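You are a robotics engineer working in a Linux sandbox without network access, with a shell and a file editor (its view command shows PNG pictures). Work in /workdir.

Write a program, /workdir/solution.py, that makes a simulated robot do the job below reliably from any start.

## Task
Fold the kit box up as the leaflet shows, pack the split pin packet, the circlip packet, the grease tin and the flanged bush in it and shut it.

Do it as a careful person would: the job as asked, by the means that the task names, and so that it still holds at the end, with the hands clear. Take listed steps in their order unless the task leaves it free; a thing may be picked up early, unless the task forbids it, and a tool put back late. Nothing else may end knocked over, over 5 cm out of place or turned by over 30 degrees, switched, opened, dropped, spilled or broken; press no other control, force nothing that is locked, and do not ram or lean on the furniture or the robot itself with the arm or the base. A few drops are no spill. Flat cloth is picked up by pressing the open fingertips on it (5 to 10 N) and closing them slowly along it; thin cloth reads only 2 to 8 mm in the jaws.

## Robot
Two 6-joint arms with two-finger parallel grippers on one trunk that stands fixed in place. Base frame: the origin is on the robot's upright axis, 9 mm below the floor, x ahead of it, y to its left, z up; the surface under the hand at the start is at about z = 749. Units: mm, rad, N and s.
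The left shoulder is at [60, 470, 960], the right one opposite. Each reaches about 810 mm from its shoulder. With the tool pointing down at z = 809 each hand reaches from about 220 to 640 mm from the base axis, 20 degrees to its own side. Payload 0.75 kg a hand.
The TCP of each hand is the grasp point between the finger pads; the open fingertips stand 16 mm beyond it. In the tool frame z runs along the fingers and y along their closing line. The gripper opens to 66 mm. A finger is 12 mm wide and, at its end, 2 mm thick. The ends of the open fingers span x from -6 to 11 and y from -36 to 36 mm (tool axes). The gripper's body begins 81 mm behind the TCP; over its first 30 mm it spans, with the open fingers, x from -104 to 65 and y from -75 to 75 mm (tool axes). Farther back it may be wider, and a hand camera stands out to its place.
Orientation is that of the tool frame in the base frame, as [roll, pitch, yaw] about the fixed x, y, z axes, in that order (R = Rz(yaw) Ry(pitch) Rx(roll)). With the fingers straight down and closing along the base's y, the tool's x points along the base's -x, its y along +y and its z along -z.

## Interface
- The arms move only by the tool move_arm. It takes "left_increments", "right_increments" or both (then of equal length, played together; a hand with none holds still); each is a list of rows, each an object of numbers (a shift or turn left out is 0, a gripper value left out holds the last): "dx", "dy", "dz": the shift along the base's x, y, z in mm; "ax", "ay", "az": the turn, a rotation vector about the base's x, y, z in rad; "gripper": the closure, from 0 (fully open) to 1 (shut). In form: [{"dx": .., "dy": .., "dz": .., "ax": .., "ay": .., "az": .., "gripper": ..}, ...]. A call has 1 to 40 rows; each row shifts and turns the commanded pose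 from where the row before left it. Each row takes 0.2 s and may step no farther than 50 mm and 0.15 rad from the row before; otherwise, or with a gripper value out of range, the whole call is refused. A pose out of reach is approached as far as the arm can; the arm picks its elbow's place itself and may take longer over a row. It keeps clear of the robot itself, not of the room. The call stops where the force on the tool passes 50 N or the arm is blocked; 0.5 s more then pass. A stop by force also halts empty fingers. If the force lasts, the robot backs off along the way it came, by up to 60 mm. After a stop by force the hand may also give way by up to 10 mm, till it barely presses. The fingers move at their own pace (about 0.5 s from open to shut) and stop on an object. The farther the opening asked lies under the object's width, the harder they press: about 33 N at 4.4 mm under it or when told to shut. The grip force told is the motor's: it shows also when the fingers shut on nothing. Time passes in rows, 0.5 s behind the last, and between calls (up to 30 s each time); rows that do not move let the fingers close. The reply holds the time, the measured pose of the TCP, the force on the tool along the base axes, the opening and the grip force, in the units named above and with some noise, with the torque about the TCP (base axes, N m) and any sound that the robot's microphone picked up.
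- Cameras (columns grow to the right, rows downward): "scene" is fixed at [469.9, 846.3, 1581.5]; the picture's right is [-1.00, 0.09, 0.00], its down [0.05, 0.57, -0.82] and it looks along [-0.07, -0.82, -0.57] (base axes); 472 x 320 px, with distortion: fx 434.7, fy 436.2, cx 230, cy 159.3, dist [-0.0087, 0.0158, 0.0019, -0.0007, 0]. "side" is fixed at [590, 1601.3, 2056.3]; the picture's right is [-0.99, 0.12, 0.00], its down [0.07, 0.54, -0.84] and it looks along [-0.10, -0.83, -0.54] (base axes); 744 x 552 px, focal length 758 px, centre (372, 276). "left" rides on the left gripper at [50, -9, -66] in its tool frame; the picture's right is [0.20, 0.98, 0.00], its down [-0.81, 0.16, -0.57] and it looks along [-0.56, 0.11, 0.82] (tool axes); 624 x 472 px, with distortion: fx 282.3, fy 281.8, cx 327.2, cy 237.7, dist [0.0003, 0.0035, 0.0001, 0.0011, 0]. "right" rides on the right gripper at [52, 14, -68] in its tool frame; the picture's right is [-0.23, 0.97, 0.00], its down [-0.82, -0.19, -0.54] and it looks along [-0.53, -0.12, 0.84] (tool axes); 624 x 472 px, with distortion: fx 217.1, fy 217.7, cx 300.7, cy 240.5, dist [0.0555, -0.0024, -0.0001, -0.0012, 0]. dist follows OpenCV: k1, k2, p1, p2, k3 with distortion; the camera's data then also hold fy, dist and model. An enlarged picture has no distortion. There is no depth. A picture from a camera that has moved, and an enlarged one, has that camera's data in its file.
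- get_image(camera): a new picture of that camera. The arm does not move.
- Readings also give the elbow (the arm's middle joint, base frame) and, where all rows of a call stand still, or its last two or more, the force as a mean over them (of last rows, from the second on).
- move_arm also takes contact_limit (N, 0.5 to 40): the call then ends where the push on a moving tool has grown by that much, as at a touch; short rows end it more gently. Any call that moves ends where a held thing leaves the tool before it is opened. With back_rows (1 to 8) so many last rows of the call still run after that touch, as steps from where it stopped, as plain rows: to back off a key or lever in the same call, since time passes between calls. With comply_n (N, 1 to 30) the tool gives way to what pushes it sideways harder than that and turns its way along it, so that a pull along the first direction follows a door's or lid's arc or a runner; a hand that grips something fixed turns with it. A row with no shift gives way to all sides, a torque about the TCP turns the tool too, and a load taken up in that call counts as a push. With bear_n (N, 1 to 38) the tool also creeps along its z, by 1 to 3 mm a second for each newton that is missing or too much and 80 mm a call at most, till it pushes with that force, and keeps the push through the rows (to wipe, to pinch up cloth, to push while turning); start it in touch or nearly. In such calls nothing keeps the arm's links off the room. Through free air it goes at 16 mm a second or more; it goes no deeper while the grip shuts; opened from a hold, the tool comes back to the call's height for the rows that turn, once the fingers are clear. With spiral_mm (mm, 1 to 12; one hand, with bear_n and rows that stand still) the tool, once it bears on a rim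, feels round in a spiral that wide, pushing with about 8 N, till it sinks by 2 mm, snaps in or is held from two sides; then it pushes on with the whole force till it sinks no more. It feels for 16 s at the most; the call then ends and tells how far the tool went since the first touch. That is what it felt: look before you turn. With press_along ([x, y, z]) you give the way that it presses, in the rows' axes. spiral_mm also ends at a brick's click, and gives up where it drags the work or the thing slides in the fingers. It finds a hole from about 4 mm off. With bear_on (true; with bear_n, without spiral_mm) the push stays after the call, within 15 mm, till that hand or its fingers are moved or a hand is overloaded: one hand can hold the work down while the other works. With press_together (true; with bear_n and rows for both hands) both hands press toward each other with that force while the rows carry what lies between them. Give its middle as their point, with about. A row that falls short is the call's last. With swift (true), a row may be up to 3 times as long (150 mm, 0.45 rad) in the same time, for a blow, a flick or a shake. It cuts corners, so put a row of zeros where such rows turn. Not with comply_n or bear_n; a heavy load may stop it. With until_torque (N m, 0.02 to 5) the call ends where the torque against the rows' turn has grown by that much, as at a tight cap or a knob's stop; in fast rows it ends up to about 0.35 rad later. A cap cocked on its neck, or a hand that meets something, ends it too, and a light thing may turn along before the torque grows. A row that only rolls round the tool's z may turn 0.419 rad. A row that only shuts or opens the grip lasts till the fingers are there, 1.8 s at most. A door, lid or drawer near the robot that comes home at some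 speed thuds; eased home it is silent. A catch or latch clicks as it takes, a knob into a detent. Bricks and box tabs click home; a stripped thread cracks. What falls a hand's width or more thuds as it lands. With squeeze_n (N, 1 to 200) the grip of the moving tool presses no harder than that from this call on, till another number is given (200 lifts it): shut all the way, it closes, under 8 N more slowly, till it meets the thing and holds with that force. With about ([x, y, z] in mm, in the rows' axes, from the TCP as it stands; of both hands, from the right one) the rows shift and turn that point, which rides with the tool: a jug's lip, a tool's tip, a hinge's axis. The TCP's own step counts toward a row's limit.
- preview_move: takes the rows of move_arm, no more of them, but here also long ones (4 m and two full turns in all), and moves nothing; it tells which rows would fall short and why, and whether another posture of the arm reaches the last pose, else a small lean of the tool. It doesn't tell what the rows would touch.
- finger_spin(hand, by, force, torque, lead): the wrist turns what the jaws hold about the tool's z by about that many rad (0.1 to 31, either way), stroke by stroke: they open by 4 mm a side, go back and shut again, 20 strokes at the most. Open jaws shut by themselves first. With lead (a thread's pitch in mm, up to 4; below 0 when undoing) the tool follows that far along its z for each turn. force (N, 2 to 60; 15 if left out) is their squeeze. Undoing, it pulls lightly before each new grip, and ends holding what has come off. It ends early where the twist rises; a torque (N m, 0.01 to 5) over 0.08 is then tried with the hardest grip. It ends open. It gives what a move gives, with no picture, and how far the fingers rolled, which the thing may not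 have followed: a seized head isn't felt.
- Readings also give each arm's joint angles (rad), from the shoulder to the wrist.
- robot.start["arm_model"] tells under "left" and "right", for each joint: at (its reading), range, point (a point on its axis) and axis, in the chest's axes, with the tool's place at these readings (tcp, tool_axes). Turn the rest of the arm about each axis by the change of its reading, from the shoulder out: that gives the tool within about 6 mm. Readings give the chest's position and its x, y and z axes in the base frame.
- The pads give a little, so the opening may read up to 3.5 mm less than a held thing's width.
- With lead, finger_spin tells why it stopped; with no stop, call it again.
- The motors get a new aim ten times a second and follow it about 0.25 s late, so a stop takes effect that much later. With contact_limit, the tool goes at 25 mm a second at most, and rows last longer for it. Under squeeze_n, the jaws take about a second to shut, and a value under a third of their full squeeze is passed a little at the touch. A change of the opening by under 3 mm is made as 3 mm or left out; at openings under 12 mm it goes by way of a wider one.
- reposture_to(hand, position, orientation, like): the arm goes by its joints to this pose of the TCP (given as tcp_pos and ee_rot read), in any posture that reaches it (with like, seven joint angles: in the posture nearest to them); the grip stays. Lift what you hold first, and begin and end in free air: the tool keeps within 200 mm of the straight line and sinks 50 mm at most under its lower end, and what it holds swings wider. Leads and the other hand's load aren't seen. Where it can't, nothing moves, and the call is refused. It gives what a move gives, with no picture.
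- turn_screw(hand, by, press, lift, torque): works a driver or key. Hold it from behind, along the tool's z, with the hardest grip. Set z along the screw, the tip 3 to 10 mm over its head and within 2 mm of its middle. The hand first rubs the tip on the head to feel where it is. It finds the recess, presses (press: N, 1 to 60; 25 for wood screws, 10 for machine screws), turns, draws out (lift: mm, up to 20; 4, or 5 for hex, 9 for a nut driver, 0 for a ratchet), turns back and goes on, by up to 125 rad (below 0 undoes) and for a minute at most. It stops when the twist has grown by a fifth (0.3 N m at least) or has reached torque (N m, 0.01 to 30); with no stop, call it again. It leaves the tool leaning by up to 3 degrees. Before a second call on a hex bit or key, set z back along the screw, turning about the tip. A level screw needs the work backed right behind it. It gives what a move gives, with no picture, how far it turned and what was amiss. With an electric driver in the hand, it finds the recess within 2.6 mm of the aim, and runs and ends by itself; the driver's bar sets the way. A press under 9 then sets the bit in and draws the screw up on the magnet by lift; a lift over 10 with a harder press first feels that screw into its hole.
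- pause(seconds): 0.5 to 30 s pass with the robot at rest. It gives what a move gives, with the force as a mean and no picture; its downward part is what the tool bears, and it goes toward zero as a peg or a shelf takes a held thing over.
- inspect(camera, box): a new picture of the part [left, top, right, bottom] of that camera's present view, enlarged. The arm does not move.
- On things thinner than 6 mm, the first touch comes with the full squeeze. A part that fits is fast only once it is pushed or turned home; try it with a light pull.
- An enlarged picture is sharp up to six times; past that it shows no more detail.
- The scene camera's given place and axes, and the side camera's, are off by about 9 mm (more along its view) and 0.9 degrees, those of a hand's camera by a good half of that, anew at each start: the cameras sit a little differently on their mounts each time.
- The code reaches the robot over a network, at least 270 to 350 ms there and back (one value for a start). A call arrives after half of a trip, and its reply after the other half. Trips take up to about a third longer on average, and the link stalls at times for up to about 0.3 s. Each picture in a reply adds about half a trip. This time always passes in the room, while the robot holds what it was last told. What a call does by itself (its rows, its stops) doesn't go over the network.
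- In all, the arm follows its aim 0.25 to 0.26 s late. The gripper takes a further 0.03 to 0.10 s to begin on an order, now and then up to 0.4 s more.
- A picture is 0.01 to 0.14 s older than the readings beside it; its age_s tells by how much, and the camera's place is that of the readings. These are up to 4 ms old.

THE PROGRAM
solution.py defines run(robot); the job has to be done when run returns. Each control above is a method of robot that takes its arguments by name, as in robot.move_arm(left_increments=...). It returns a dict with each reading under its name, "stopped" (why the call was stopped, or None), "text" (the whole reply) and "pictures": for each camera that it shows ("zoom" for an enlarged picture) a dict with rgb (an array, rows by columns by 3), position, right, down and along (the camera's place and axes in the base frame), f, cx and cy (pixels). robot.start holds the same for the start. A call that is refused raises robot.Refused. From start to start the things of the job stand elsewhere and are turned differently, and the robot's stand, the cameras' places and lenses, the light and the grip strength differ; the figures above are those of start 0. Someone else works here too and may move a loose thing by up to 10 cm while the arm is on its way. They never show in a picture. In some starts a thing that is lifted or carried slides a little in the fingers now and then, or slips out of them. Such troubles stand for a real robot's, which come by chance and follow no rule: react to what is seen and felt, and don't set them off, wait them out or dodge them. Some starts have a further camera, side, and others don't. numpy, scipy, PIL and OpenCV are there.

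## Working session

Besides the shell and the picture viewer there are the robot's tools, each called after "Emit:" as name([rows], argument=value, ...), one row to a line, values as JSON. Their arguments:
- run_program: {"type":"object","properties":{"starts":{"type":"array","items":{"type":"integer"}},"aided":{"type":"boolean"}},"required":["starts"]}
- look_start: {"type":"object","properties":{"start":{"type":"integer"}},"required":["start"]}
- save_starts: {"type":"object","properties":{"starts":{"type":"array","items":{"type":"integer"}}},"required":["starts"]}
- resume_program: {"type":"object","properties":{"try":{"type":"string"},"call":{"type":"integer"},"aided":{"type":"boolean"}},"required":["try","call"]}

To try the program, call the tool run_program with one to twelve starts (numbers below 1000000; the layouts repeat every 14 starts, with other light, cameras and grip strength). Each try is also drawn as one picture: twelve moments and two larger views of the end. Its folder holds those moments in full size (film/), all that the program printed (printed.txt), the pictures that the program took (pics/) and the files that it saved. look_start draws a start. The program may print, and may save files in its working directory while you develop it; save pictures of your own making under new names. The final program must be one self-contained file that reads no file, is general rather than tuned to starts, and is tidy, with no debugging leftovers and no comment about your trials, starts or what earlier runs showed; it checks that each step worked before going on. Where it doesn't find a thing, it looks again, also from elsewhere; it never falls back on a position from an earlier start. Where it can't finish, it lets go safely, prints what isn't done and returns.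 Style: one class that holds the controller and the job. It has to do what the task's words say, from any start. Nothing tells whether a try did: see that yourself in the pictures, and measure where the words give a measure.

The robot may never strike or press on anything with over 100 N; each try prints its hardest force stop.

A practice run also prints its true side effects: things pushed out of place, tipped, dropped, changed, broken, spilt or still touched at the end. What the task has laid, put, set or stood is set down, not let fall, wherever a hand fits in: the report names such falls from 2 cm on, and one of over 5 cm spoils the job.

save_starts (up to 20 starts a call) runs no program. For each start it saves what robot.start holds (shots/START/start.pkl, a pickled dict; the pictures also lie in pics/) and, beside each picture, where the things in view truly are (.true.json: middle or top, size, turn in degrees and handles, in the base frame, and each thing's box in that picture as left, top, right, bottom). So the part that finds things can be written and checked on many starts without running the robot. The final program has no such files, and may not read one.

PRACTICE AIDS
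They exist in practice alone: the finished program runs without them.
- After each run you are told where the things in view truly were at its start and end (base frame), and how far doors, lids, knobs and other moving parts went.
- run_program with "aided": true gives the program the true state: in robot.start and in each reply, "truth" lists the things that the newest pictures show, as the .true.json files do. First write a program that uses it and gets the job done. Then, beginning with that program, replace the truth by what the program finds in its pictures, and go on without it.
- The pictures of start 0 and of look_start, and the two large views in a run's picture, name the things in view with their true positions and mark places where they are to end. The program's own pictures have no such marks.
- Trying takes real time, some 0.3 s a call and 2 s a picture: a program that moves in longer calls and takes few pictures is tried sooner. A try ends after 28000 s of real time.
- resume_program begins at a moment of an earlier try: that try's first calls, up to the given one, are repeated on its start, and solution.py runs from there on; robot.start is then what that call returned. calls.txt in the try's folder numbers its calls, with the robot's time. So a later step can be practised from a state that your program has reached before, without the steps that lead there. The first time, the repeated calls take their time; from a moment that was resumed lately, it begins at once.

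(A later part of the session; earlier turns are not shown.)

```bash
cd /workdir; sed -n 420,975p dev/job.py
```

```text
        stages[:, 1] -= np.maximum(stages.sum(1) - 170, 0)
        points = [49.2 * ray(a) + 7 * ray(b) + 17 * ray(c) - 2 * ray(c + 90) for a, b, c in stages.cumsum(1)]
        points.insert(0, points[0] + (48 * EX if front < 25 else 20 * ray(30)))

        def path(along, first, more, slant):
            leans = np.interp([point[0] for point in points], (-25, 70), (first + more, first))
            tips = [self.crease('front', along) @ held(point - OPEN / 2 * ray(-lean), lean, 1, slant)
                    for point, lean in zip(points, leans)]
            return [raised(tips[0], 50), *tips]
        options = ranked(costs((-80, -60), .1, -80), costs(range(30, 56, 5), .2, 40), costs((0, 10, 20), .1), costs(range(-40, 21, 10), .15))
        options = [option for option in options if sum(option[1][1:3]) <= 60]
        spots = {(x, y): abs(x + 20) / 40 + y / 5 for x in (-50, -20, 20, 50) for y in (10, 25, 40)}
        hook = self.hooking(86, self.swept(LEFT, [self.crease('front', -70) @ held((-40, 0, 80), 30, 1, -10)], OPEN))
        folds = [dict(zip(FRONT, stage)) for stage in stages[::2]]
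        tips = path(*self.team_up(LEFT, path, options, OPEN, spots, FRONT, folds, OPEN, self.swept(RIGHT, hook, HOOK)))[1:]
        self.reach(LEFT, tips[0], OPEN)
        pushes = [force * self.crease('front')[:3, :3] @ ray(angle + 135) for force, angle in zip((0, 2, 4, 4, 4, 4), stages[:, 0])]
        self.move(LEFT, *tips[1:4], speed=25, push=pushes[:3])
        self.tell('front', LEFT, RIGHT)
        self.move(LEFT, *tips[4:], speed=30, push=pushes[3:] + [-6 * EZ])
        for turn_number in range(4):
            self.tell('front', LEFT, RIGHT)
            self.look(dict(zip(FRONT, stages[-1])))
            if 81 < self.fold['front'] < 89 or turn_number == 3:
                break
            step = np.clip(49.2 * (ray(self.fold['front']) - ray(85))[0], -8, 14)
            self.move(LEFT, pose(place=step * self.box[:3, 1]) @ self.wanted(LEFT), speed=20)

    def lean_on(self, spots, overhang, skew, rigid=None):
        """The pose in which the back of the left hand's shut fingers lies on a wall's top edge."""
        def path(spot, lean, swivel, roll):
            place = put(self.box, spot)
            axes = self.pointing(LEFT, place, lean, swivel, roll + swivel)
            ahead = unit(axes[:, 2] * [1, 1, 0])
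            tip = pose(axes, place + overhang * ahead + (2 - overhang * np.tan(rad(67.4 - lean))) * EZ)
            return [tip, raised(tip, 40)]
        options = []
        for cost, option in ranked(spots, costs(range(40, 61, 5), .2, 43), costs(range(-60, 61, 10), .05), costs((90, -90))):
            inward = -np.sign(option[0][0]) * EX if abs(option[0][0]) > 95 else EY
            square = unit(path(*option)[0][:2, 2]) @ (self.box[:3, :3] @ inward)[:2]
            if square > np.cos(rad(skew)):
                options.append((cost + 5 * (1 - square), option))
        return path(*self.choose(LEFT, path, sorted(options), 0, rigid))[0]

    def hooking(self, front, rigid=None):
        """The right hand's way down over the front wall, which takes the inner wall along."""
        outside = (49.2 * ray(front))[0] + 7 - HOOK / 2

        def path(flip, along, slant, twist):
            return [self.crease('front', along) @ pose(rz(rad(twist))) @ held((x, 0, z), lean, flip, slant) for x, z, lean in (
                (outside, 62, -11), (outside, 40, -11), (3 - HOOK / 2, 13, -11), (-5, 11, -11), (-7, 11, -1))]
        options = ranked(FLIPS, costs((40, 55, 70), .1, 55), costs((-10, 0, 10, 20), .2), costs((0, 8, -8), .4))
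        options = [option for option in options if option[1][1] + option[1][2] <= 80]
        return path(*self.choose(RIGHT, path, options, HOOK, rigid))

    def hook(self):
        """The right hand rolls the inner wall down and pinches it; the left presses its tabs home."""
        self.lift(RIGHT)
        self.look({name: self.fold[name] for name in FRONT})
        if self.fold['front'] < 72:
            raise RuntimeError('the front wall is not up')
        tips = self.hooking(min(self.fold['front'], 87))
        self.squeeze, self.clicked = 200, False
        self.reach(RIGHT, raised(tips[0], 10), HOOK)
        self.move(RIGHT, *tips[:3], speed=15, push=[(0, 0, -8), (0, 0, -8), (0, 0, -3)])
        self.tell('hook', RIGHT)
        self.move(LEFT, backed(raised(self.wanted(LEFT), 15), 50), push=(0, 0, 0))
        self.move(RIGHT, tips[3], speed=20, width=0, push=(0, 0, -1))
        self.tell('hook', RIGHT)
        self.move(RIGHT, tips[4], speed=20)
        self.check_grip(RIGHT, 7, 24)
        self.squeeze = 6
        self.move(RIGHT)
        self.look({'front': 90, 'top': 68, 'inner': 111, ('front ear', 1): 90, ('front ear', -1): 90})
        self.press(LEFT, self.lean_on({(x, -63.5, 54): abs(x + 55) / 10 for x in (-70, -55)}, 15, 50), 0, 12)
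        for force, squeeze in ((20, 6), (26, 6), (12, 30), (26, 4)):
            self.tell('ridge', LEFT, RIGHT)
            self.move(LEFT, push=-force * EZ)
            if self.clicked:
                break
            self.squeeze = squeeze
            self.move(RIGHT, push=(8 - force) * EZ)
        self.move(RIGHT, width=14, push=(0, 0, 0), free=False)
        self.tell('ridge', LEFT, RIGHT)
        if not (self.clicked or self.dry):
            raise RuntimeError('the tabs did not click')
        self.move(RIGHT, width=30, free=False)
        self.move(RIGHT, backed(self.wanted(RIGHT), 60))
        self.lift(LEFT)
        self.look(LOCKED)
        if self.fold['front'] > 78:
            self.fold.update(LOCKED)
            self.fast = set(LOCKED)

    def carry(self, target):
        """Slides the box to a new place by one of its walls."""
        def path(name, along, flip, slant):
            angle = self.fold[name]
            grip = inv(self.box) @ self.crease(name, along) @ held(28 * ray(angle) - 3.5 * (name == 'front') * EX, 90 - angle, flip, slant)
            tips = [blend(self.box, target, share) @ grip for share in np.linspace(0, 1, 5)]
            return [raised(tips[0], 50), *tips, raised(tips[-1], 50)]
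        walls = {name: 0 for name in (('side', 1), ('side', -1), 'front') if self.fold[name] > 60} or {('wing', 1): 0}
        options = ranked(walls, costs((0, 30) if ('wing', 1) in walls else (-40, 0, 40), .02), FLIPS, costs(range(-30, 31, 15), .1))
        tips = path(*self.choose(RIGHT, path, options, 30, card=self.card_cloud([*walls, *FRONT, ('front ear', 1), ('front ear', -1)])))
        self.squeeze = 20
        self.reach(RIGHT, tips[1], 36)
        self.move(RIGHT, width=0, free=False)
        self.check_grip(RIGHT, .9, 16)
        self.move(RIGHT, *tips[2:-1], speed=50, free=False)
        self.tell('carried', RIGHT)
        self.move(RIGHT, width=36, free=False)
        self.move(RIGHT, tips[-1])
        self.look(place=target)

    def hold_wall(self):
        if not self.pressing(LEFT):
            self.clear(RIGHT)
            self.press(LEFT, self.lean_on({(-100, y, 50.7): abs(y - 20) / 8 for y in (-20, 0, 20)}, 15, 68), 0, 20)

    def fold_wing(self, name):
        alongs = costs((0, 14, 28), .1, 14)
        self.mind_platform([{name: 25}])
        self.clear(LEFT)
        if self.fold[name] < 17:
            self.prise(name, 40.8, alongs)
        if self.fold[name] >= 17:
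            self.flatten(name, self.bend(name, 40.8, 138, alongs)[0])

    def flatten(self, name, way):
        """With one finger standing on the lid, the other presses a wing flat so that it will stand square."""
        def stages(*rows):
            return [self.span(name, -47, lean, width, *way) for lean, width in rows], [row[1] for row in rows]
        tips, widths = stages((33, 33), (22, 26), (5, 20))
        self.move(RIGHT, self.wanted(RIGHT), tips[0], speed=15, width=(5, widths[0]), free=False)
        self.move(RIGHT, push=-15 * EZ)
        self.tell('stood', RIGHT)
        self.move(RIGHT, *tips, speed=15, width=widths)
        self.tell('flat', RIGHT)
        self.wait(4)
        tips, widths = stages((5, 20), (20, 28), (22, OPEN))
        self.move(RIGHT, *tips, speed=20, width=widths, push=-3 * EZ)
        self.lift(RIGHT, 70)
        self.look({name: 97})

    def raise_back(self):
        alongs = costs((-50, -25, 0, 25, 50), .03)
        self.hold_wall()
        if self.fold['flap'] < 17:
            self.prise('flap', 40.1, alongs)
        if self.fold['flap'] < 17:
            return
        stages = ((0, 0, 60), (12, 8, 48), (30, 12, 44), (50, 12, 42), (68, 12, 42), (85, 14, 42))
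        (flip, along, slant), radius = self.bend('flap', 40.1, 98, alongs, [dict(zip(('back', 'lid', 'flap'), stage)) for stage in stages])
        tips = [self.crease('flap', along, {'back': back, 'lid': lid}) @ held(radius * ray(flap) + 3 * EX, 90 - flap, flip, slant)
                for back, lid, flap in stages]
        pulls = [force * self.crease('back')[:3, :3] @ ray(stage[0] + 30) for force, stage in zip((3, 4, 3, 1, 0, 0), stages)]
        for tip, pull in zip(tips, pulls):
            self.move(RIGHT, tip, speed=45, push=pull, free=False)
            self.snap('b', at=(0, 120, 60), r=200)
            self.tell('back', RIGHT)
        self.wait(3)
        self.move(RIGHT, *tips[-2:2:-1], speed=50, free=False)
        self.move(RIGHT, width=30, free=False)
        self.move(RIGHT, backed(self.wanted(RIGHT), 45))
        self.lift(LEFT)
        self.look({'back': 40, 'lid': 4, 'flap': 48})

    def lower_lid(self):
        start = np.array([self.fold['back'], self.fold['lid']])
        stages = [*np.linspace(start, (82, 18), 5), (89, 27), (89, 40), (89, 54)]

        def path(along, rake, lean, roll):
            tips, hinge = [], self.crease('back', along)
            for back, total in np.cumsum(stages, 1):
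                tilt, normal = np.interp(total, (45, 100), (rake, 0)), ray(total - 90)
                point = 133.5 * ray(total) + 15 * ray(-tilt) - 25 * ray(90 - tilt)
                point += max(1.5 + 5 * normal[0] - point @ normal, 0) * normal
                tips.append(pose(turn(rad(tilt) * hinge[:3, 1]) @ self.pointing(RIGHT, hinge[:3, 3], lean, 0, roll),
                                 put(hinge, 49.2 * ray(back) + point)))
            return [pose(place=25 * hinge[:3, 0]) @ tips[0], *tips]
        options = ranked(costs((60, 75), .1, 75), costs((30, 20), .4, 30), costs((0, 10, 20), .2, 10), costs(range(-135, 136, 45), .01))
        guide = self.lean_on({(x, -63, 53): abs(x + 55) / 10 for x in (-65, -55)}, 10, 35, self.things)
        tips = path(*self.choose(RIGHT, path, options, 0, self.swept(LEFT, [guide], 0)))
        self.reach(RIGHT, tips[0], 0)
        self.press(LEFT, guide, 0, 12)
        self.mark('behind')
        for a, b in ((1, 6), (6, 9)):
            self.move(RIGHT, *tips[a:b], speed=40, push=-self.box[:3, 1])
            self.tell('lid', RIGHT)
        self.move(LEFT, push=(0, 0, 0), free=False)
        self.move(LEFT, raised(self.wanted(LEFT), 10), backed(raised(self.wanted(LEFT), 10), 60), speed=40)
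        self.look({'back': 89, 'lid': 50, 'flap': 42, ('back ear', 1): 90, ('back ear', -1): 90})
        if self.fold['back'] + self.fold['lid'] < 125:
            raise RuntimeError('the lid did not come along')

    def tuck(self, most=108):
        lid, flap, width = self.fold['lid'], self.fold['flap'], 50
        stages = [(lid, flap - 25), (lid + 2, flap + 10), (59, 80), (63, 96), (67, most), (72, most - 2), (78, most - 6)]

        def path(along, lean, slant):
            points = [49.2 * ray(a) + 133.5 * ray(b) + 24 * ray(c) + 2.5 * ray(c - 90)
                      for a, b, c in np.cumsum([(90, *stage) for stage in stages], 1)]
            return [self.crease('back', along) @ held(point + width / 2 * ray(lean), -lean, -1, slant) for point in points]
        options = ranked(costs((-60, -40, -20), .05), costs(range(30, 61, 5), .2, 45), costs(range(-30, 31, 10), .1))
        way = self.choose(LEFT, path, options, width)
        tips = path(*way)
        self.reach(LEFT, tips[0], width, 15)
        self.move(LEFT, tips[1], speed=20, push=-1.5 * EZ)
        self.tell('took', LEFT)
        self.lift(RIGHT, 30)
        self.tell('took', LEFT)
        self.look()

        def behind(flip, twist):
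            rake = 8
            tip = self.crease('back', way[0]) @ pose(rz(np.pi / 2 + rad(twist)), (13, 0, -1)) @ held((0, 0, 0), 0, flip, -rake)
            return [tip, raised(tip, 60)]
        stop = behind(*self.choose(RIGHT, behind, ranked(FLIPS, costs((0,)))))[0]
        self.reach(RIGHT, pose(place=14 * self.box[:3, 1] + 6 * EZ) @ stop, OPEN)
        self.move(RIGHT, raised(stop, 6), speed=20, free=False)
        self.move(RIGHT, stop, speed=15, push=-20 * EZ)
        self.tell('stop', RIGHT)
        self.look()
        self.snap('c', at=(0, 0, 50), r=150)
        self.mark('stop')
        tips = path(*way)
        for tip, force in zip(tips[2:], (3, 5, 6, 6, 5)):
            self.move(LEFT, tip, speed=20, push=force * self.crease('back')[:3, :3] @ ray(-25))
            self.tell('tuck', LEFT)
            if norm((self.tip(LEFT) - tip)[:3, 3]) > 22:
                raise RuntimeError('the lid is stuck')
        self.snap('c', at=(0, 0, 50), r=150)
        self.move(LEFT, backed(tips[-1], 15), speed=20, push=(0, 0, 0), free=False)
        self.tell('tuck', LEFT)
        self.move(LEFT, backed(tips[-1], 80))
        self.fold.update(lid=79, flap=97)
        self.away(LEFT)
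        self.mark('tucked')
        self.move(RIGHT, pose(place=14 * self.box[:3, 1] + 6 * EZ) @ stop, speed=20, push=(0, 0, 0), free=False)
        self.look()

    def press_lid(self):
        def path(lean, roll):
            places = [put(self.box, (20, -48, z)) for z in (100, 54)]
            return [pose(self.pointing(RIGHT, place, lean, 0, roll), place) for place in places]
        tips = path(*self.choose(RIGHT, path, ranked(costs((0, 10, 20), .2), costs(range(-135, 136, 45), .01)), 0))
        self.reach(RIGHT, tips[0], 0)
        self.move(RIGHT, tips[1], speed=25, push=-4 * EZ)
        self.tell('shut', RIGHT)
        self.wait(5)
        self.lift(RIGHT, 120)
        self.look({'back': 89, 'lid': 91, 'flap': 86})

    def fold_front(self):
        self.push_front()
        self.hook()

    def shut(self):
        if not self.dry and not self.attempt:
            self.log('full', [self.hover(RIGHT, put(self.box, (0, 0, 0)), 230)])
        self.clear(LEFT)
        self.lower_lid()
        self.tuck()
        self.press_lid()

    # ------------------------------------------------------------------ where the box is to lie

    def rehearse(self, action, box):
        """The least room that the hands would have in an action with the box at this place."""
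        double = copy.copy(self)
        double.dry, double.spare, double.box, double.fold = True, 18, box, dict(self.fold)
        double.goal, double.width = {hand: self.parked(hand) for hand in HANDS}, dict(self.width)
        double.push = dict.fromkeys(HANDS, np.zeros(3))
        try:
< truncated lines 275-291 >
...0], 0)
                                              for kind, x, y, limit in wishes], axis=0)

    def crowding(self, boxes, gap):
        frames = self.frames(self.fold)
        points = np.concatenate([put(frames[name], np.linspace((*a, 0), (*b, 0), int(norm(np.subtract(a, b)) / 40) + 1, False))
                                 for name, (*_, ring) in PANELS.items() for a, b in zip(ring, ring[1:] + ring[:1])])
        margins = self.margins(boxes, points)
        worst = np.max([gap - margins['tray'], gap - margins['leaflet'], -40 - margins['edge'],
                        (170 - margins['platform']) * (points[:, 2] > 15)], axis=(0, 2))
        return np.maximum(worst, 0)

    def best_place(self, steps):
        """Where the box should lie for the first of these steps, and if it can be, for the next ones too."""
        action, wishes = steps[0][1:3]
        best = self.rehearse(action, self.box) + 2 - self.shortfall(self.box[None], wishes)[0] / 8, self.box
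        self.tried = [round(max(best[0], -99))]
        if best[0] > 6:
            return self.box
        boxes = np.array([pose(rz(rad(yaw)), (x, y, self.box[2, 3])) for x in range(230, 460, 12)
                          for y in range(-380, 0, 12) for yaw in range(-170, -84, 5)])
        cost = self.shortfall(boxes, wishes) + self.apart(boxes, self.box) / 25
        cost += sum(.25 * .75 ** k * np.minimum(self.shortfall(boxes, step[2]), 40) for k, step in enumerate(steps[1:5]))
        boxes, cost = boxes[cost < cost.min() + 90], cost[cost < cost.min() + 90]
        cost += 2 * self.crowding(boxes, 15)
        boxes, cost = boxes[cost.argsort()[:400]], np.sort(cost)[:400]
        cost += np.max([self.crowding(np.array([blend(self.box, box, share) for box in boxes]), 0) for share in (.3, .6)], 0)
        least = cost.min()
        for _ in range(6):
            box, loss = boxes[cost.argmin()], (cost.min() - least) / 5
            if best[0] > 6 - loss:
                break
            room = self.rehearse(action, box)
            self.tried.append((round(cost.min()), round(max(room, -99))))
            best = max(best, (min(room, 8) - loss, box), key=lambda entry: entry[0])
            cost[self.apart(boxes, box) < 26] = np.inf
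        return best[1]

    @staticmethod
    def apart(boxes, box):
        return norm((boxes - box)[..., :2, 3], axis=-1) + 150 * norm((boxes - box)[..., :2, 0], axis=-1)

    def relocate(self, target):
        for _ in range(4):
            gap = self.apart(self.box, target)
            if gap < 12:
                return
            self.note('move to', target[:2, 3], round(deg(heading(target))), self.tried)
            self.clear(LEFT)
            if max(self.fold['side', 1], self.fold['side', -1], self.fold['wing', 1]) > 60:
                self.carry(target)
            else:
                self.shift(target)
                if self.apart(self.box, target) > max(.6 * gap, 25):
                    self.fold_wing(('wing', 1))

    def map_things(self, tray=True):
        """The points that the hands keep clear of."""
        self.things = put(self.leaflet, [LEAFLET * [x, up, up] for x in np.linspace(-1, 1, 19) for up in np.linspace(0, 1, 14)])
        if tray:
            filled = np.r_[border(TRAY, 10)[0] + TRAY[2] * EZ, lattice([(-84, 84), (-102, 102), (22, 22)], 21)]
            self.things = np.r_[self.things, put(self.tray, filled)]

    def survey(self):
        shots = [self.shoot(hand) for hand in HANDS]
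        self.park(LEFT)
        self.find_blank()
        shots += self.calibrate()
        self.take_stock(shots)

    def take_stock(self, shots):
        for shot in shots:
            shot['pose'] = self.tip_at(shot['name'], shot['q']) @ inv(TIP) @ self.mount[shot['name']]
        taken = [(put(self.box, (0, y, 0)), 185) for y in (-100, 0, 100, 200)]
        self.leaflet, self.tray = self.find_leaflet(shots), self.find_tray(shots, self.box[:3, 3], 550, taken)
        if self.leaflet is None or self.tray is None:
            raise RuntimeError('the tray or the leaflet is not to be seen')
        if self.tray[:3, 0] @ self.box[:3, 0] < 0:
            self.tray = self.tray @ pose(rz(np.pi))
        self.edge = pose(rz(heading(self.box + self.tray + self.leaflet)), put(self.box, (0, -178, 0)))
        self.parts, self.packed = [], {}
        self.map_things()

    # ------------------------------------------------------------------ packing

    def on_tray(self, shot):
        return self.find_parts(shot, raised(self.tray, TRAY_FLOOR), lambda grid: (np.abs(grid) < TRAY + 2).all(2))

    def hover(self, hand, place, distance):
        def path(lean, roll):
            return [backed(pose(self.pointing(hand, place, lean, 0, roll), place), distance)]
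        self.clear(OTHER[hand])
        options = ranked(costs(range(0, 41, 5), .2), costs(range(-90, 91, 45), .02))
        self.reach(hand, path(*self.choose(hand, path, options))[0], OPEN, 0)
        return self.shoot(hand)

    def scan(self):
        place = self.tray[:3, 3]
        shot = self.hover(min(HANDS, key=lambda hand: norm(place - self.shoulder[hand])), place, 270)
        self.log('scan', [shot])
        tray = self.find_tray([shot], place, 300)
        self.tray = self.tray if tray is None else tray
        self.parts = sorted(self.on_tray(shot), key=lambda part: (not part['round'], -part['sides'][1]))
        if not self.parts:
            raise RuntimeError('no part is to be seen')
        self.note('scan', round(self.share, 2), [(part['frame'][:2, 3].round(), part['sides'].round(), part['round']) for part in self.parts])

    @staticmethod
    def part_cloud(part):
        ring = border(part['sides'] / 2, 4)[0]
        return put(part['frame'], (unit(ring) * part['sides'][1] / 2 if part['round'] else ring) + PART_HEIGHT * EZ)

    def ferry(self, part, slot, hands):
        """The hand, and its poses, that best take a part from where it lies to its place in the box."""
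        width = min(part['sides'][0] + 12, OPEN)
        others = [self.part_cloud(other) for other in [*self.parts[1:], *self.packed.values()]]
        card, plans, spare = np.concatenate([self.card_cloud(), *others]), [], self.spare

        def take(twist, tilt, lean):
            tip = part['frame'] @ pose(rz(rad(twist))) @ held((0, 0, 6), tilt, 1, lean)
            ends = put(inv(self.tray) @ tip, lattice([(-6, 6), (-width / 2, width / 2), (0, 0)], 99))
            return raised(tip, 5 * (-11 < (np.abs(ends) - TRAY)[:, :2].max() < 20))

        def leave(twist, tilt, lean):
            return self.box @ pose(rz(rad(twist)), (*SLOTS[slot], CARD)) @ held((0, 0, 7), tilt, 1, lean)
        for hand in hands:
            self.spare, rigid = 18, self.arm_cloud(OTHER[hand], self.parked(OTHER[hand]))
            twists = {twist: (take(twist, 0, 0) - part['frame'])[2, 3] for twist in range(0, 360, 30 if part['round'] else 180)}
            try:
                first = self.choose(hand, lambda *way: [take(*way), backed(take(*way), 90), raised(take(*way), 70)],
                                    ranked(twists, costs((0, -5, 5, -10, 10), .6), costs(range(-40, 41, 5), .2)), width, rigid, card)
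                turns = (0, -15, 15, -30, 30, -45, 45) if part['round'] else (0, -6, 6)
                options = ranked({half + twist: abs(twist) / turns[-1] for half in (0, 180) for twist in turns},
                                 costs((0, -5, 5, -10, 10), .5, first[1]), costs(range(first[2] - 20, first[2] + 21, 5), .3, first[2]))
                last = self.choose(hand, lambda *way: [leave(*way), raised(leave(*way), 70)], options, width - 6, rigid, card)
            except RuntimeError:
                continue
            hanging = leave(*last) @ inv(take(*first)) @ part['frame']
            low = put(hanging, border(part['sides'] / 2, 10)[0])[:, 2].min() - self.box[2, 3] - CARD
            plans.append((self.spare - abs(first[2]) / 5 - abs(first[1]) / 2, self.spare, hand, take(*first), raised(leave(*last), -low), width))
        if not plans:
            raise RuntimeError('no hand can take the part to the box')
        _, least, *plan = max(plans, key=lambda plan: plan[0])
        self.spare = min(spare, least)
        return plan

    def holds(self, hand):
        return self.now[hand + '_gripper_width'] > 20

    def pack(self):
        part = self.parts[0]
        slot = min((k for k in range(len(SLOTS)) if k not in self.packed), key=lambda k: (k < 2) != part['round'])
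        self.map_things(tray=False)
        hand, take, leave, width = self.ferry(part, slot, HANDS)
        if self.dry:
            return
        self.clear(OTHER[hand])
        self.squeeze = 12 if part['round'] else 6
        self.reach(hand, backed(take, 90), OPEN, 0)
        shot = self.shoot(hand)
        self.log('near', [shot])
        near = [seen for seen in self.on_tray(shot) if seen['whole'] and norm((seen['frame'] - part['frame'])[:3, 3]) < 15]
        if not near:
            self.parts = []
            raise RuntimeError('the part is not where it was')
        part = dict(near[0], round=part['round'], frame=pose(part['frame'][:3, :3], near[0]['frame'][:3, 3]) if part['round'] else near[0]['frame'])
        self.note('part', part['frame'][:2, 3], part['sides'])
        hand, take, leave, width = self.ferry(part, slot, [hand])
        self.reach(hand, raised(take, 25), width, 0)
        self.move(hand, take, speed=30, free=False)
        self.move(hand, width=0, free=False)
        self.wait(1)
        self.tell('grip', hand)
        if self.holds(hand):
            self.move(hand, raised(take, 30), speed=50)
            self.reach(hand, raised(leave, 22), 0)
        if not self.holds(hand):
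            self.parts = []
            raise RuntimeError('the part is not in the fingers')
        grip = self.now[hand + '_gripper_width']
        self.move(hand, leave, speed=20, push=-2 * EZ)
        self.tell('laid', hand)
        self.move(hand, width=grip + 8, push=(0, 0, 0), free=False)
        self.move(hand, raised(leave, 70), speed=60)
        self.log('laid', [self.shoot(hand)])
        self.packed[slot] = dict(part, frame=self.box @ pose(place=(*SLOTS[slot], CARD)))
        self.parts.pop(0)

    # ------------------------------------------------------------------ the whole job

    def let_go(self):
        """Frees the hands, last the one that holds the box down."""
        for hand in sorted(HANDS, key=self.pressing):
            width = min(self.now[hand + '_gripper_width'] + (15 if self.fast or hand == LEFT else OPEN), OPEN)
            for way in (backed(raised(self.tip(hand), 25), 35), raised(self.tip(hand), 50)):
                try:
                    self.move(hand, self.tip(hand), push=(0, 0, 0), free=False)
                    self.move(hand, raised(self.wanted(hand), 5), width=width, free=False)
                    self.move(hand, way, speed=40)
                    break
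                except (RuntimeError, self.robot.Refused) as error:
                    print(f'letting go: {error}')

    def review(self):
        """Takes the hands away and sees anew how the box stands."""
        self.let_go()
        self.map_things()
        self.look()
        for hand in HANDS:
            self.clear(hand)
        shots = self.glance() + [self.hover(RIGHT, put(self.box, (0, 60, 30)), 240)]
        self.refit(shots)

    def work(self):
        """Goes on with the first step that is not done, and returns the names of those left."""
        steps, tries, upset = self.steps(), [], False
        while True:
            try:
                if upset:
                    self.review()
                left = [step for step in steps if not step[3]()]
                if not left or tries.count(left[0][0]) == 4:
                    return [step[0] for step in left]
                name, action = left[0][:2]
                self.attempt, upset = tries.count(name), False
                tries.append(name)
                self.begin(steps.index(left[0]), name)
                if action is type(self).pack and not self.parts:
                    self.scan()
                self.relocate(self.best_place(left))
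                action(self)
                self.map_things()
            except (RuntimeError, self.robot.Refused) as error:
                print(f'{tries[-1]}: {error}')
                if upset:
                    return [step[0] for step in steps if not step[3]()]
                upset = True

    def steps(self):
        """The job: for each step its name, its action, where it wants the box, and its check."""
        def panel(name, action, angle, *wishes):
            return (f"fold the {'right' if name[1] > 0 else 'left'} {name[0]}", lambda job: action(job, name), wishes,
                    lambda: self.fold[name] > angle)
        kind = type(self)
        return [
            panel(('side', 1), kind.fold_side, 68, ('platform', 150, 10, 225), ('platform', 146, -128, 190), (RIGHT, 0, 0, -500)),
            panel(('side', -1), kind.fold_side, 68, (RIGHT, -150, 0, -565), ('tray', -150, 0, 40), ('platform', 110, -128, 190)),
            panel(('back ear', 1), kind.fold_ear, 62, ('platform', 110, 68, 280), ('platform', -80, -100, 280), (LEFT, -80, -100, -650)),
            panel(('back ear', -1), kind.fold_ear, 62, (RIGHT, -110, 68, -530), ('platform', -80, -100, 290), (LEFT, -80, -100, -650)),
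            panel(('front ear', 1), kind.fold_ear, 62, ('platform', 110, -68, 272), (LEFT, -80, -100, -670)),
            panel(('front ear', -1), kind.fold_ear, 62, (RIGHT, -110, -68, -530), ('platform', -40, -160, 280), (LEFT, -80, -160, -650)),
            ('crease the front wall', kind.start_front,
             [('platform', -25, -175, 270), (RIGHT, 0, -175, -565), ('edge', 0, -175, 0), (LEFT, -80, -120, -700), ('platform', -80, -200, 260)],
             lambda: sum(self.fold[name] for name in FRONT) > 24),
            ('lock the front wall', kind.fold_front,
             [('platform', 60, -70, 290), (LEFT, -80, -40, -715), ('platform', -80, -200, 260), (RIGHT, 40, -70, -540)],
             lambda: 'front' in self.fast),
            panel(('wing', 1), kind.fold_wing, 87, ('platform', 138, 200, 260), (RIGHT, 0, 200, -440), ('leaflet', 138, 200, 70)),
            panel(('wing', -1), kind.fold_wing, 87, (RIGHT, -138, 200, -560), ('tray', -138, 200, 40), ('leaflet', -138, 200, 70)),
            ('raise the back wall', kind.raise_back,
             [(RIGHT, 0, 294, -560), ('leaflet', 0, 294, 70), (LEFT, -100, 0, -690), (LEFT, -400, 0, -740)],
             lambda: self.fold['back'] + self.fold['lid'] > 33),
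            *[(f'pack part {count} of 4', kind.pack, [(LEFT, 0, 0, -670)] * (norm(self.tray[:2, 3] - self.shoulder[RIGHT][:2]) > 640).item(),
               lambda count=count: len(self.packed) >= count) for count in (1, 2, 3, 4)],
            ('shut the lid', kind.shut, [(LEFT, -55, -63, -680), ('platform', -55, -180, 230), (RIGHT, 0, 200, -520)],
             lambda: self.fold['back'] + self.fold['lid'] > 174)]
```

```bash
cd /workdir; cat tmp/w3.py; cat tmp/dry.py; cat tmp/w2.py; cat dev/dbg.py; cat tmp/ed.py
```

```text
from map import *
for p in ((374,-176,-150),(386,-248,-125),(440,-260,-105)):
    s=fresh(*p,F2);s.things=NOTHING;print(p)
    points = 49.2 * EX + [(76, 0, 45), (72, 0, 6), (38, 0, 6), (31, 0, 20), (22, 0, 33), 41 * ray(70), 43 * ray(86)]
    def sweep(along, lean, slant,twist): return [s.crease('front', along) @pose(rz(rad(twist)),point)@ held(- 15 * ray(-lean), lean, 1, slant) for point in points]
    def hold(*way): return [s.span('top', -6, lean, width, *way) for lean, width in ((0, 60), (10, 59.4), (19, 58.8), (21, OPEN), (36, OPEN))]
    card=s.card_cloud(FRONT);res=[]
    for lw in itertools.product((-80,),(30,40,50),(-30,-15,0,15),(-60,-45,-30,-15,0,15)):
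        qs=list(s.postures(L,sweep(*lw)));r=min(s.room(L,q,30,NOTHING,card) for q in qs)
        if r[0]<3: continue
        cl=[s.arm_cloud(L,q,30) for q in qs];cl=[cl[0],cl[0],np.r_[cl[1],cl[2]],cl[2],np.r_[cl[4],cl[6]]]
        for rw in itertools.product((1,-1),(0,25),(-10,0,10)):
            rr=[s.room(R,q,OPEN,c,card) for q,c in zip(s.postures(R,hold(*rw)),cl)]
            res.append((min(r[0],min(rr)[0],15)-abs(lw[2])/10-abs(lw[3])/15-abs(rw[2])/5,lw,'%s%d'%(r[1],r[0]),rw,['%s%d'%(b[:2],a) for a,b in rr]))
    for x in sorted(res)[::-1][:5]: print('  ',*x[1:])
from map import *
LAY=pickle.load(open('/workdir/tmp/layouts.pkl','rb'))
f=lambda P:'(%d,%d,%d)'%(*P[:2,3],round(deg(heading(P))))
def setup(i):
    l=LAY[i];s=fresh(0,0,0,{});s.box,s.tray,s.leaflet=l['box'],l['tray'],l['leaflet']
    yaw=np.angle(sum(np.exp(1j*heading(x)) for x in(s.box,s.tray,s.leaflet)))
    s.edge=pose(rz(yaw),put(s.box,(0,-178,0)));s.map_things();s.packed={}
    s.parts=sorted([dict(frame=pose(rz(rad(w+90)),(*c[:2],s.box[2,3]+3.5)),sides=np.sort(z[:2]),round=k>1) for k,(c,w,z) in enumerate(l['parts'])],key=lambda p:(not p['round'],-p['sides'][1]));return s
FROM=int(os.environ.get('FROM',0));TO=int(os.environ.get('TO',99))
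def job(i):
    s=setup(i);t=time.time();o=f'{i} {f(s.box)}:';steps=s.steps()
    if FROM: s.fold.update({6:F2,7:{**F2,'top':27,'inner':12},8:F3}[FROM])
    for k,st in list(enumerate(steps))[FROM:TO]:
        target=s.best_place(steps[k:]);tag=''.join(w[0] for w in st[0].replace('fold the ','').replace(' the','').split())
        try:
            if s.apart(target,s.box)>=12:
                o+=' ->%s%s'%(f(target),str(s.tried[1:]).replace(' ',''))+('!%d'%c if (c:=max(s.crowding(np.array([blend(s.box,target,a) for a in(.25,.5,.75,1)]),0)))>0 else '');s.relocate(target)
            s.spare=18;st[1](s);o+=' %s%d'%(tag[:3].rstrip('1234'),s.spare)
            if tag[0]=='p':
                k=len(s.packed);o+=s.ferry(s.parts[0],k,HANDS)[0][0];s.packed[k]=dict(s.parts.pop(0),frame=s.box@pose(place=(*SLOTS[k],3)));s.map_things()
        except RuntimeError as e: o+=f' {tag} FAIL {e}';break
    return o+' %ds'%(time.time()-t)
if __name__=='__main__':
    with Pool(2) as p:
        for o in p.imap(job,[int(a) for a in sys.argv[1:]] or range(14)): print(o,flush=True)
from map import *
def tr(s,f):
    s.loud=True;ch=Job.choose
    def c(self,*a,**k):
        try: return ch(self,*a,**k)
        except RuntimeError as e: print('    x',e);raise
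    Job.choose=c
    try: f(s);print(' ok',s.spare)
    except RuntimeError as e: print(' FAIL',e)
    Job.choose=ch
if __name__=='__main__':
    for a in sys.argv[2:]:
        p=eval(a);print(p);s=fresh(*p,{'start_front':F2,'fold_front':{**F2,'top':32,'inner':4}}[sys.argv[1]]);s.things=NOTHING;tr(s,getattr(X,sys.argv[1]))
"""Development helpers: state snapshots for resume_program, truth printing."""
import pickle,numpy as np,cv2,os,glob
from core import *
np.set_printoptions(suppress=True,linewidth=200,precision=1)
NAMES={'front wall':'front','wall top':'top','inner wall':'inner','back wall':'back','lid':'lid','lid flap':'flap'}
for w,s in HANDS.items():
    NAMES.update({w+' side':('side',s),w+' front ear':('front ear',s),w+' back ear':('back ear',s),w+' lid wing':('wing',s)})
def short(k): return k if isinstance(k,str) else 'LR'[k[1]>0]+''.join(w[0] for w in k[0].split())
class Spy:
    def __init__(s,robot): s.r=robot;s.start=robot.start;s.Refused=robot.Refused;s.n=0;s.last=robot.start;s.trace=[]
    def __getattr__(s,name):
        def f(**k):
            s.n+=1;s.last=getattr(s.r,name)(**k)
            s.trace.append((s.n,name,{a:b for a,b in s.last.items() if a!='pictures'}))
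            for a in s.last['text'].splitlines():
                if any(w in a.lower() for w in('sound','hear','micro','click','thud')): print('  SOUND',s.n,a[:200])
            return s.last
        return f
class Dbg:
    def truth(s): return {t['name']:t for t in s.robot.last.get('truth',[])}
    def true_fold(s): return {NAMES[n[8:]]:t['now'] for n,t in s.truth().items() if n[8:] in NAMES}
    def true_box(s):
        b=s.truth().get('kit box');return None if b is None else pose(rz(rad(b['yaw'])),np.array(b['centre'])-[0,0,1.5])
    def note(s,*a):
        if not s.dry or s.__dict__.get('loud'): print('  ',*a)
    def tell(s,tag,*hands):
        if s.dry: return
        o=f'[{s.robot.n}] {tag}:';b=s.truth().get('kit box')
        if b: d=inv(s.box)@s.__dict__.get("off",np.eye(4))@s.true_box();o+=' box%s y%.0f t%s'%(d[:3,3].round().astype(int),deg(np.arctan2(d[1,0],d[0,0])),b['tilt'])
        old=s.__dict__.setdefault('told',{});new={k:v for k,v in s.true_fold().items() if abs(v-old.get(k,0))>1.5};old.update(new)
        o+=' '+' '.join(f'{short(k)}={v:.0f}' for k,v in sorted(new.items(),key=lambda x:short(x[0])))
        for h in hands: o+=f" | {h[0]} {put(inv(s.box),s.tip(h)[:3,3])} e{s.box[:3,:3].T@(s.tip(h)-s.wanted(h))[:3,3]} F{(s.box[:3,:3].T@s.now[h+'_force']).round().astype(int)} w{s.now[h+'_gripper_width']:.0f} g{s.now[h+'_grasp_force']:.0f}"
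        print(' '.join(o.split()),flush=True)
    def mark(s,name):
        if s.dry: return
        pickle.dump(({k:v for k,v in s.__dict__.items() if k!='robot'},s.robot.n),open(f'state_{name}.pkl','wb'));print('MARK',name,s.robot.n,flush=True)
    @classmethod
    def restore(cls,robot,run,name):
        s=cls.__new__(cls);d,n=pickle.load(open(f'/workdir/runs/{run}/state_{name}.pkl','rb'));s.__dict__.update(d);s.robot=Spy(robot);s.robot.n=n;s.__dict__.pop('last',0);return s
    def snap(s,tag,cam='scene',at=(0,0,30),r=130):
        if s.dry: return
        sh=s.shoot(cam) if cam in HANDS else s.shoot(cam,put(s.box,at),r);cv2.imwrite(f'v{s.robot.n:03d}_{tag}.png',sh['rgb'][...,::-1]);return sh
    def at(s,p,z=(0,0,-1),y=(1,0,0)):
        z=unit(z);x=unit(np.cross(y,z));return s.box@pose(np.c_[x,np.cross(z,x),z],p)
    def to(s,h,T,width=None):
        q=s.joints_for(h,T,None);print('  q',h,np.round(q,2).tolist());s.swing(h,q,width)
    def play(s,tracks,free=True):
        super().play(tracks,free)
        if s.dry: return
        with open('lag.pkl','ab') as f:
            for h in tracks:
                q=s.joints(h);ax,pt,T=s.chain(h,q);J=np.cross(ax,(T@TIP)[:3,3]-pt)*1e-3
                pickle.dump(dict(n=s.robot.n,h=h,q=q,e=q-s.solve(h,s.aim[h],q)-s.lag_terms(h,q,0*q)@s.lag[h],d=s.drift[h].copy(),t=J@s.now[h+'_force'],p=s.push[h]),f)
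    def upright(s,h,p,bend=.6):
        P=put(s.box,p);d=s.box[:3,:3].T@unit((s.shoulder[h]-P)*[1,1,0])
        for a in range(0,80,3):
            z=lean(a,d)
            if s.joints_for(h,s.at(p,z,np.cross(d,EZ)),None)[2]>bend: return z,np.cross(d,EZ)
def guarded(f):
    def run(robot):
        import sys
        out=sys.stdout;sys.stdout=open('full.txt','w')
        inner(robot)
        sys.stdout.close();sys.stdout=out
        print(''.join([l[:160] for l in open('full.txt') if not l.startswith((' ','[','MARK','STEP','blank','calib'))][-4:]))
    def inner(robot):
        try: f(robot)
        except Exception as e:
            import traceback;print('ERROR',repr(e),[(x.name,x.lineno) for x in traceback.extract_tb(e.__traceback__)][1:])
    return run
def lean(a,d=(1,0,0)): return -np.cos(rad(a))*EZ-np.sin(rad(a))*unit(d)
from job import *
class X(Dbg,Job):
    trust=True
    def log(s,tag,shots,**k):
        S=[{**{a:b for a,b in x.items() if a not in('tan','hue','light','rgb','free')},'png':cv2.imencode('.png',np.dstack([x['rgb'],x['free'].astype('u1')]))[1]} for x in shots]
        pickle.dump(dict(shots=S,box=s.box,fold=dict(s.fold),tray=s.tray,things=s.truth(),off=s.__dict__.get('off'),**k),open(f'log_{s.robot.n:04d}_{tag}.pkl','wb'))
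    def shoot(s,*a,**k):
        sh=super().shoot(*a,**k);s.__dict__.setdefault('T',{}).update(s.truth());return sh
    def fine_box(s,T):
        F={NAMES[n[8:]]:t['now'] for n,t in T.items() if n[8:] in NAMES};fr=s.frames({**s.fold,**F});A=[];B=[]
        if 'kit box' in T: A.append((0,0));B.append(T['kit box']['centre'][:2])
        for n,t in T.items():
            k=NAMES.get(n[8:]);p=k
            while p and p!='floor' and p in F: p=PANELS[p][0]
            if k and p=='floor': A.append(put(fr[PANELS[k][0]],(*PANELS[k][1],1.5))[:2]);B.append(t['pivot'][:2])
        if len(A)<3: return None,F
        A=np.array(A)@[1,1j];B=np.array(B)@[1,1j];a=np.angle(((B-B.mean())*np.conj(A-A.mean())).sum());c=B.mean()-A.mean()*np.exp(1j*a)
        return pose(rz(a),(c.real,c.imag,s.box[2,3])),F
    def true_box(s):
        b=s.truth().get('kit box');return None if b is None else pose(rz(rad(b['yaw'])),(*b['centre'][:2],s.box[2,3]+b['centre'][2]-s.__dict__.setdefault('z0',b['centre'][2])))
    def anchor(s): s.off=s.box@inv(s.fine_box(s.T)[0]);s.true_box()
    def look(s,expect=(),place=None):
        s.fold.update(expect)
        if place is not None: s.box=place
        if s.dry: return
        shots=s.glance();B,F=s.fine_box(s.T);B=None if B is None else s.off@B
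        s.log('look',shots,expect=dict(expect),B=B,F=F)
        share,doubt=s.fit(shots,list(expect));s.judge('look %.2f'%share,B,F)
    def glance(s): s.T={};return super().glance()
    def refit(s,shots):
        B,F=s.fine_box(s.T);B=None if B is None else s.off@B
        s.log('review',shots,expect={},B=B,F=F);super().refit(shots);s.judge('review',B,F)
    def judge(s,o,B,F):
        if B is not None:
            d=inv(B)@s.box
            if s.apart(B,s.box)>5:
                o+=' BADPOSE %s %.1f'%(d[:2,3],deg(heading(d)))
                if not s.trust: s.box=B
        for k,v in F.items():
            if abs(v-s.fold[k])>6 and k not in s.fast:
                o+=' BAD %s %.0f/%.0f'%(short(k),s.fold[k],v)
                if not s.trust: s.fold[k]=v
        s.robot.last=dict(s.robot.last,truth=list(s.T.values()));s.tell(o)
    def begin(s,k,name):
        print('STEP',k,name,'t=%.0f'%s.now['t'],'call',s.robot.n,flush=True)
        pickle.dump(({k:v for k,v in s.__dict__.items() if k!='robot'},s.robot.n),open(f'state_{s.robot.n}.pkl','wb'))
        if k>=s.__dict__.get('last',99): raise SystemError('enough')
    def go(s):
        left=s.work()
        if left: print('FAILED',left[0]);return
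        for h in HANDS: s.clear(h)
        s.mark('end');s.look();print('DONE',{short(k):round(v) for k,v in s.true_fold().items()})
R,L='right','left'
def sub(path,*pairs):
    t=open(path).read()
    for a,b in zip(pairs[::2],pairs[1::2]):
        if isinstance(a,tuple):
            i=t.index(a[0]);j=t.index(a[1],i+1);t=t[:i]+b+t[j:]
        else:
            assert t.count(a)==1,(t.count(a),a);t=t.replace(a,b)
    open(path,'w').write(t)
```

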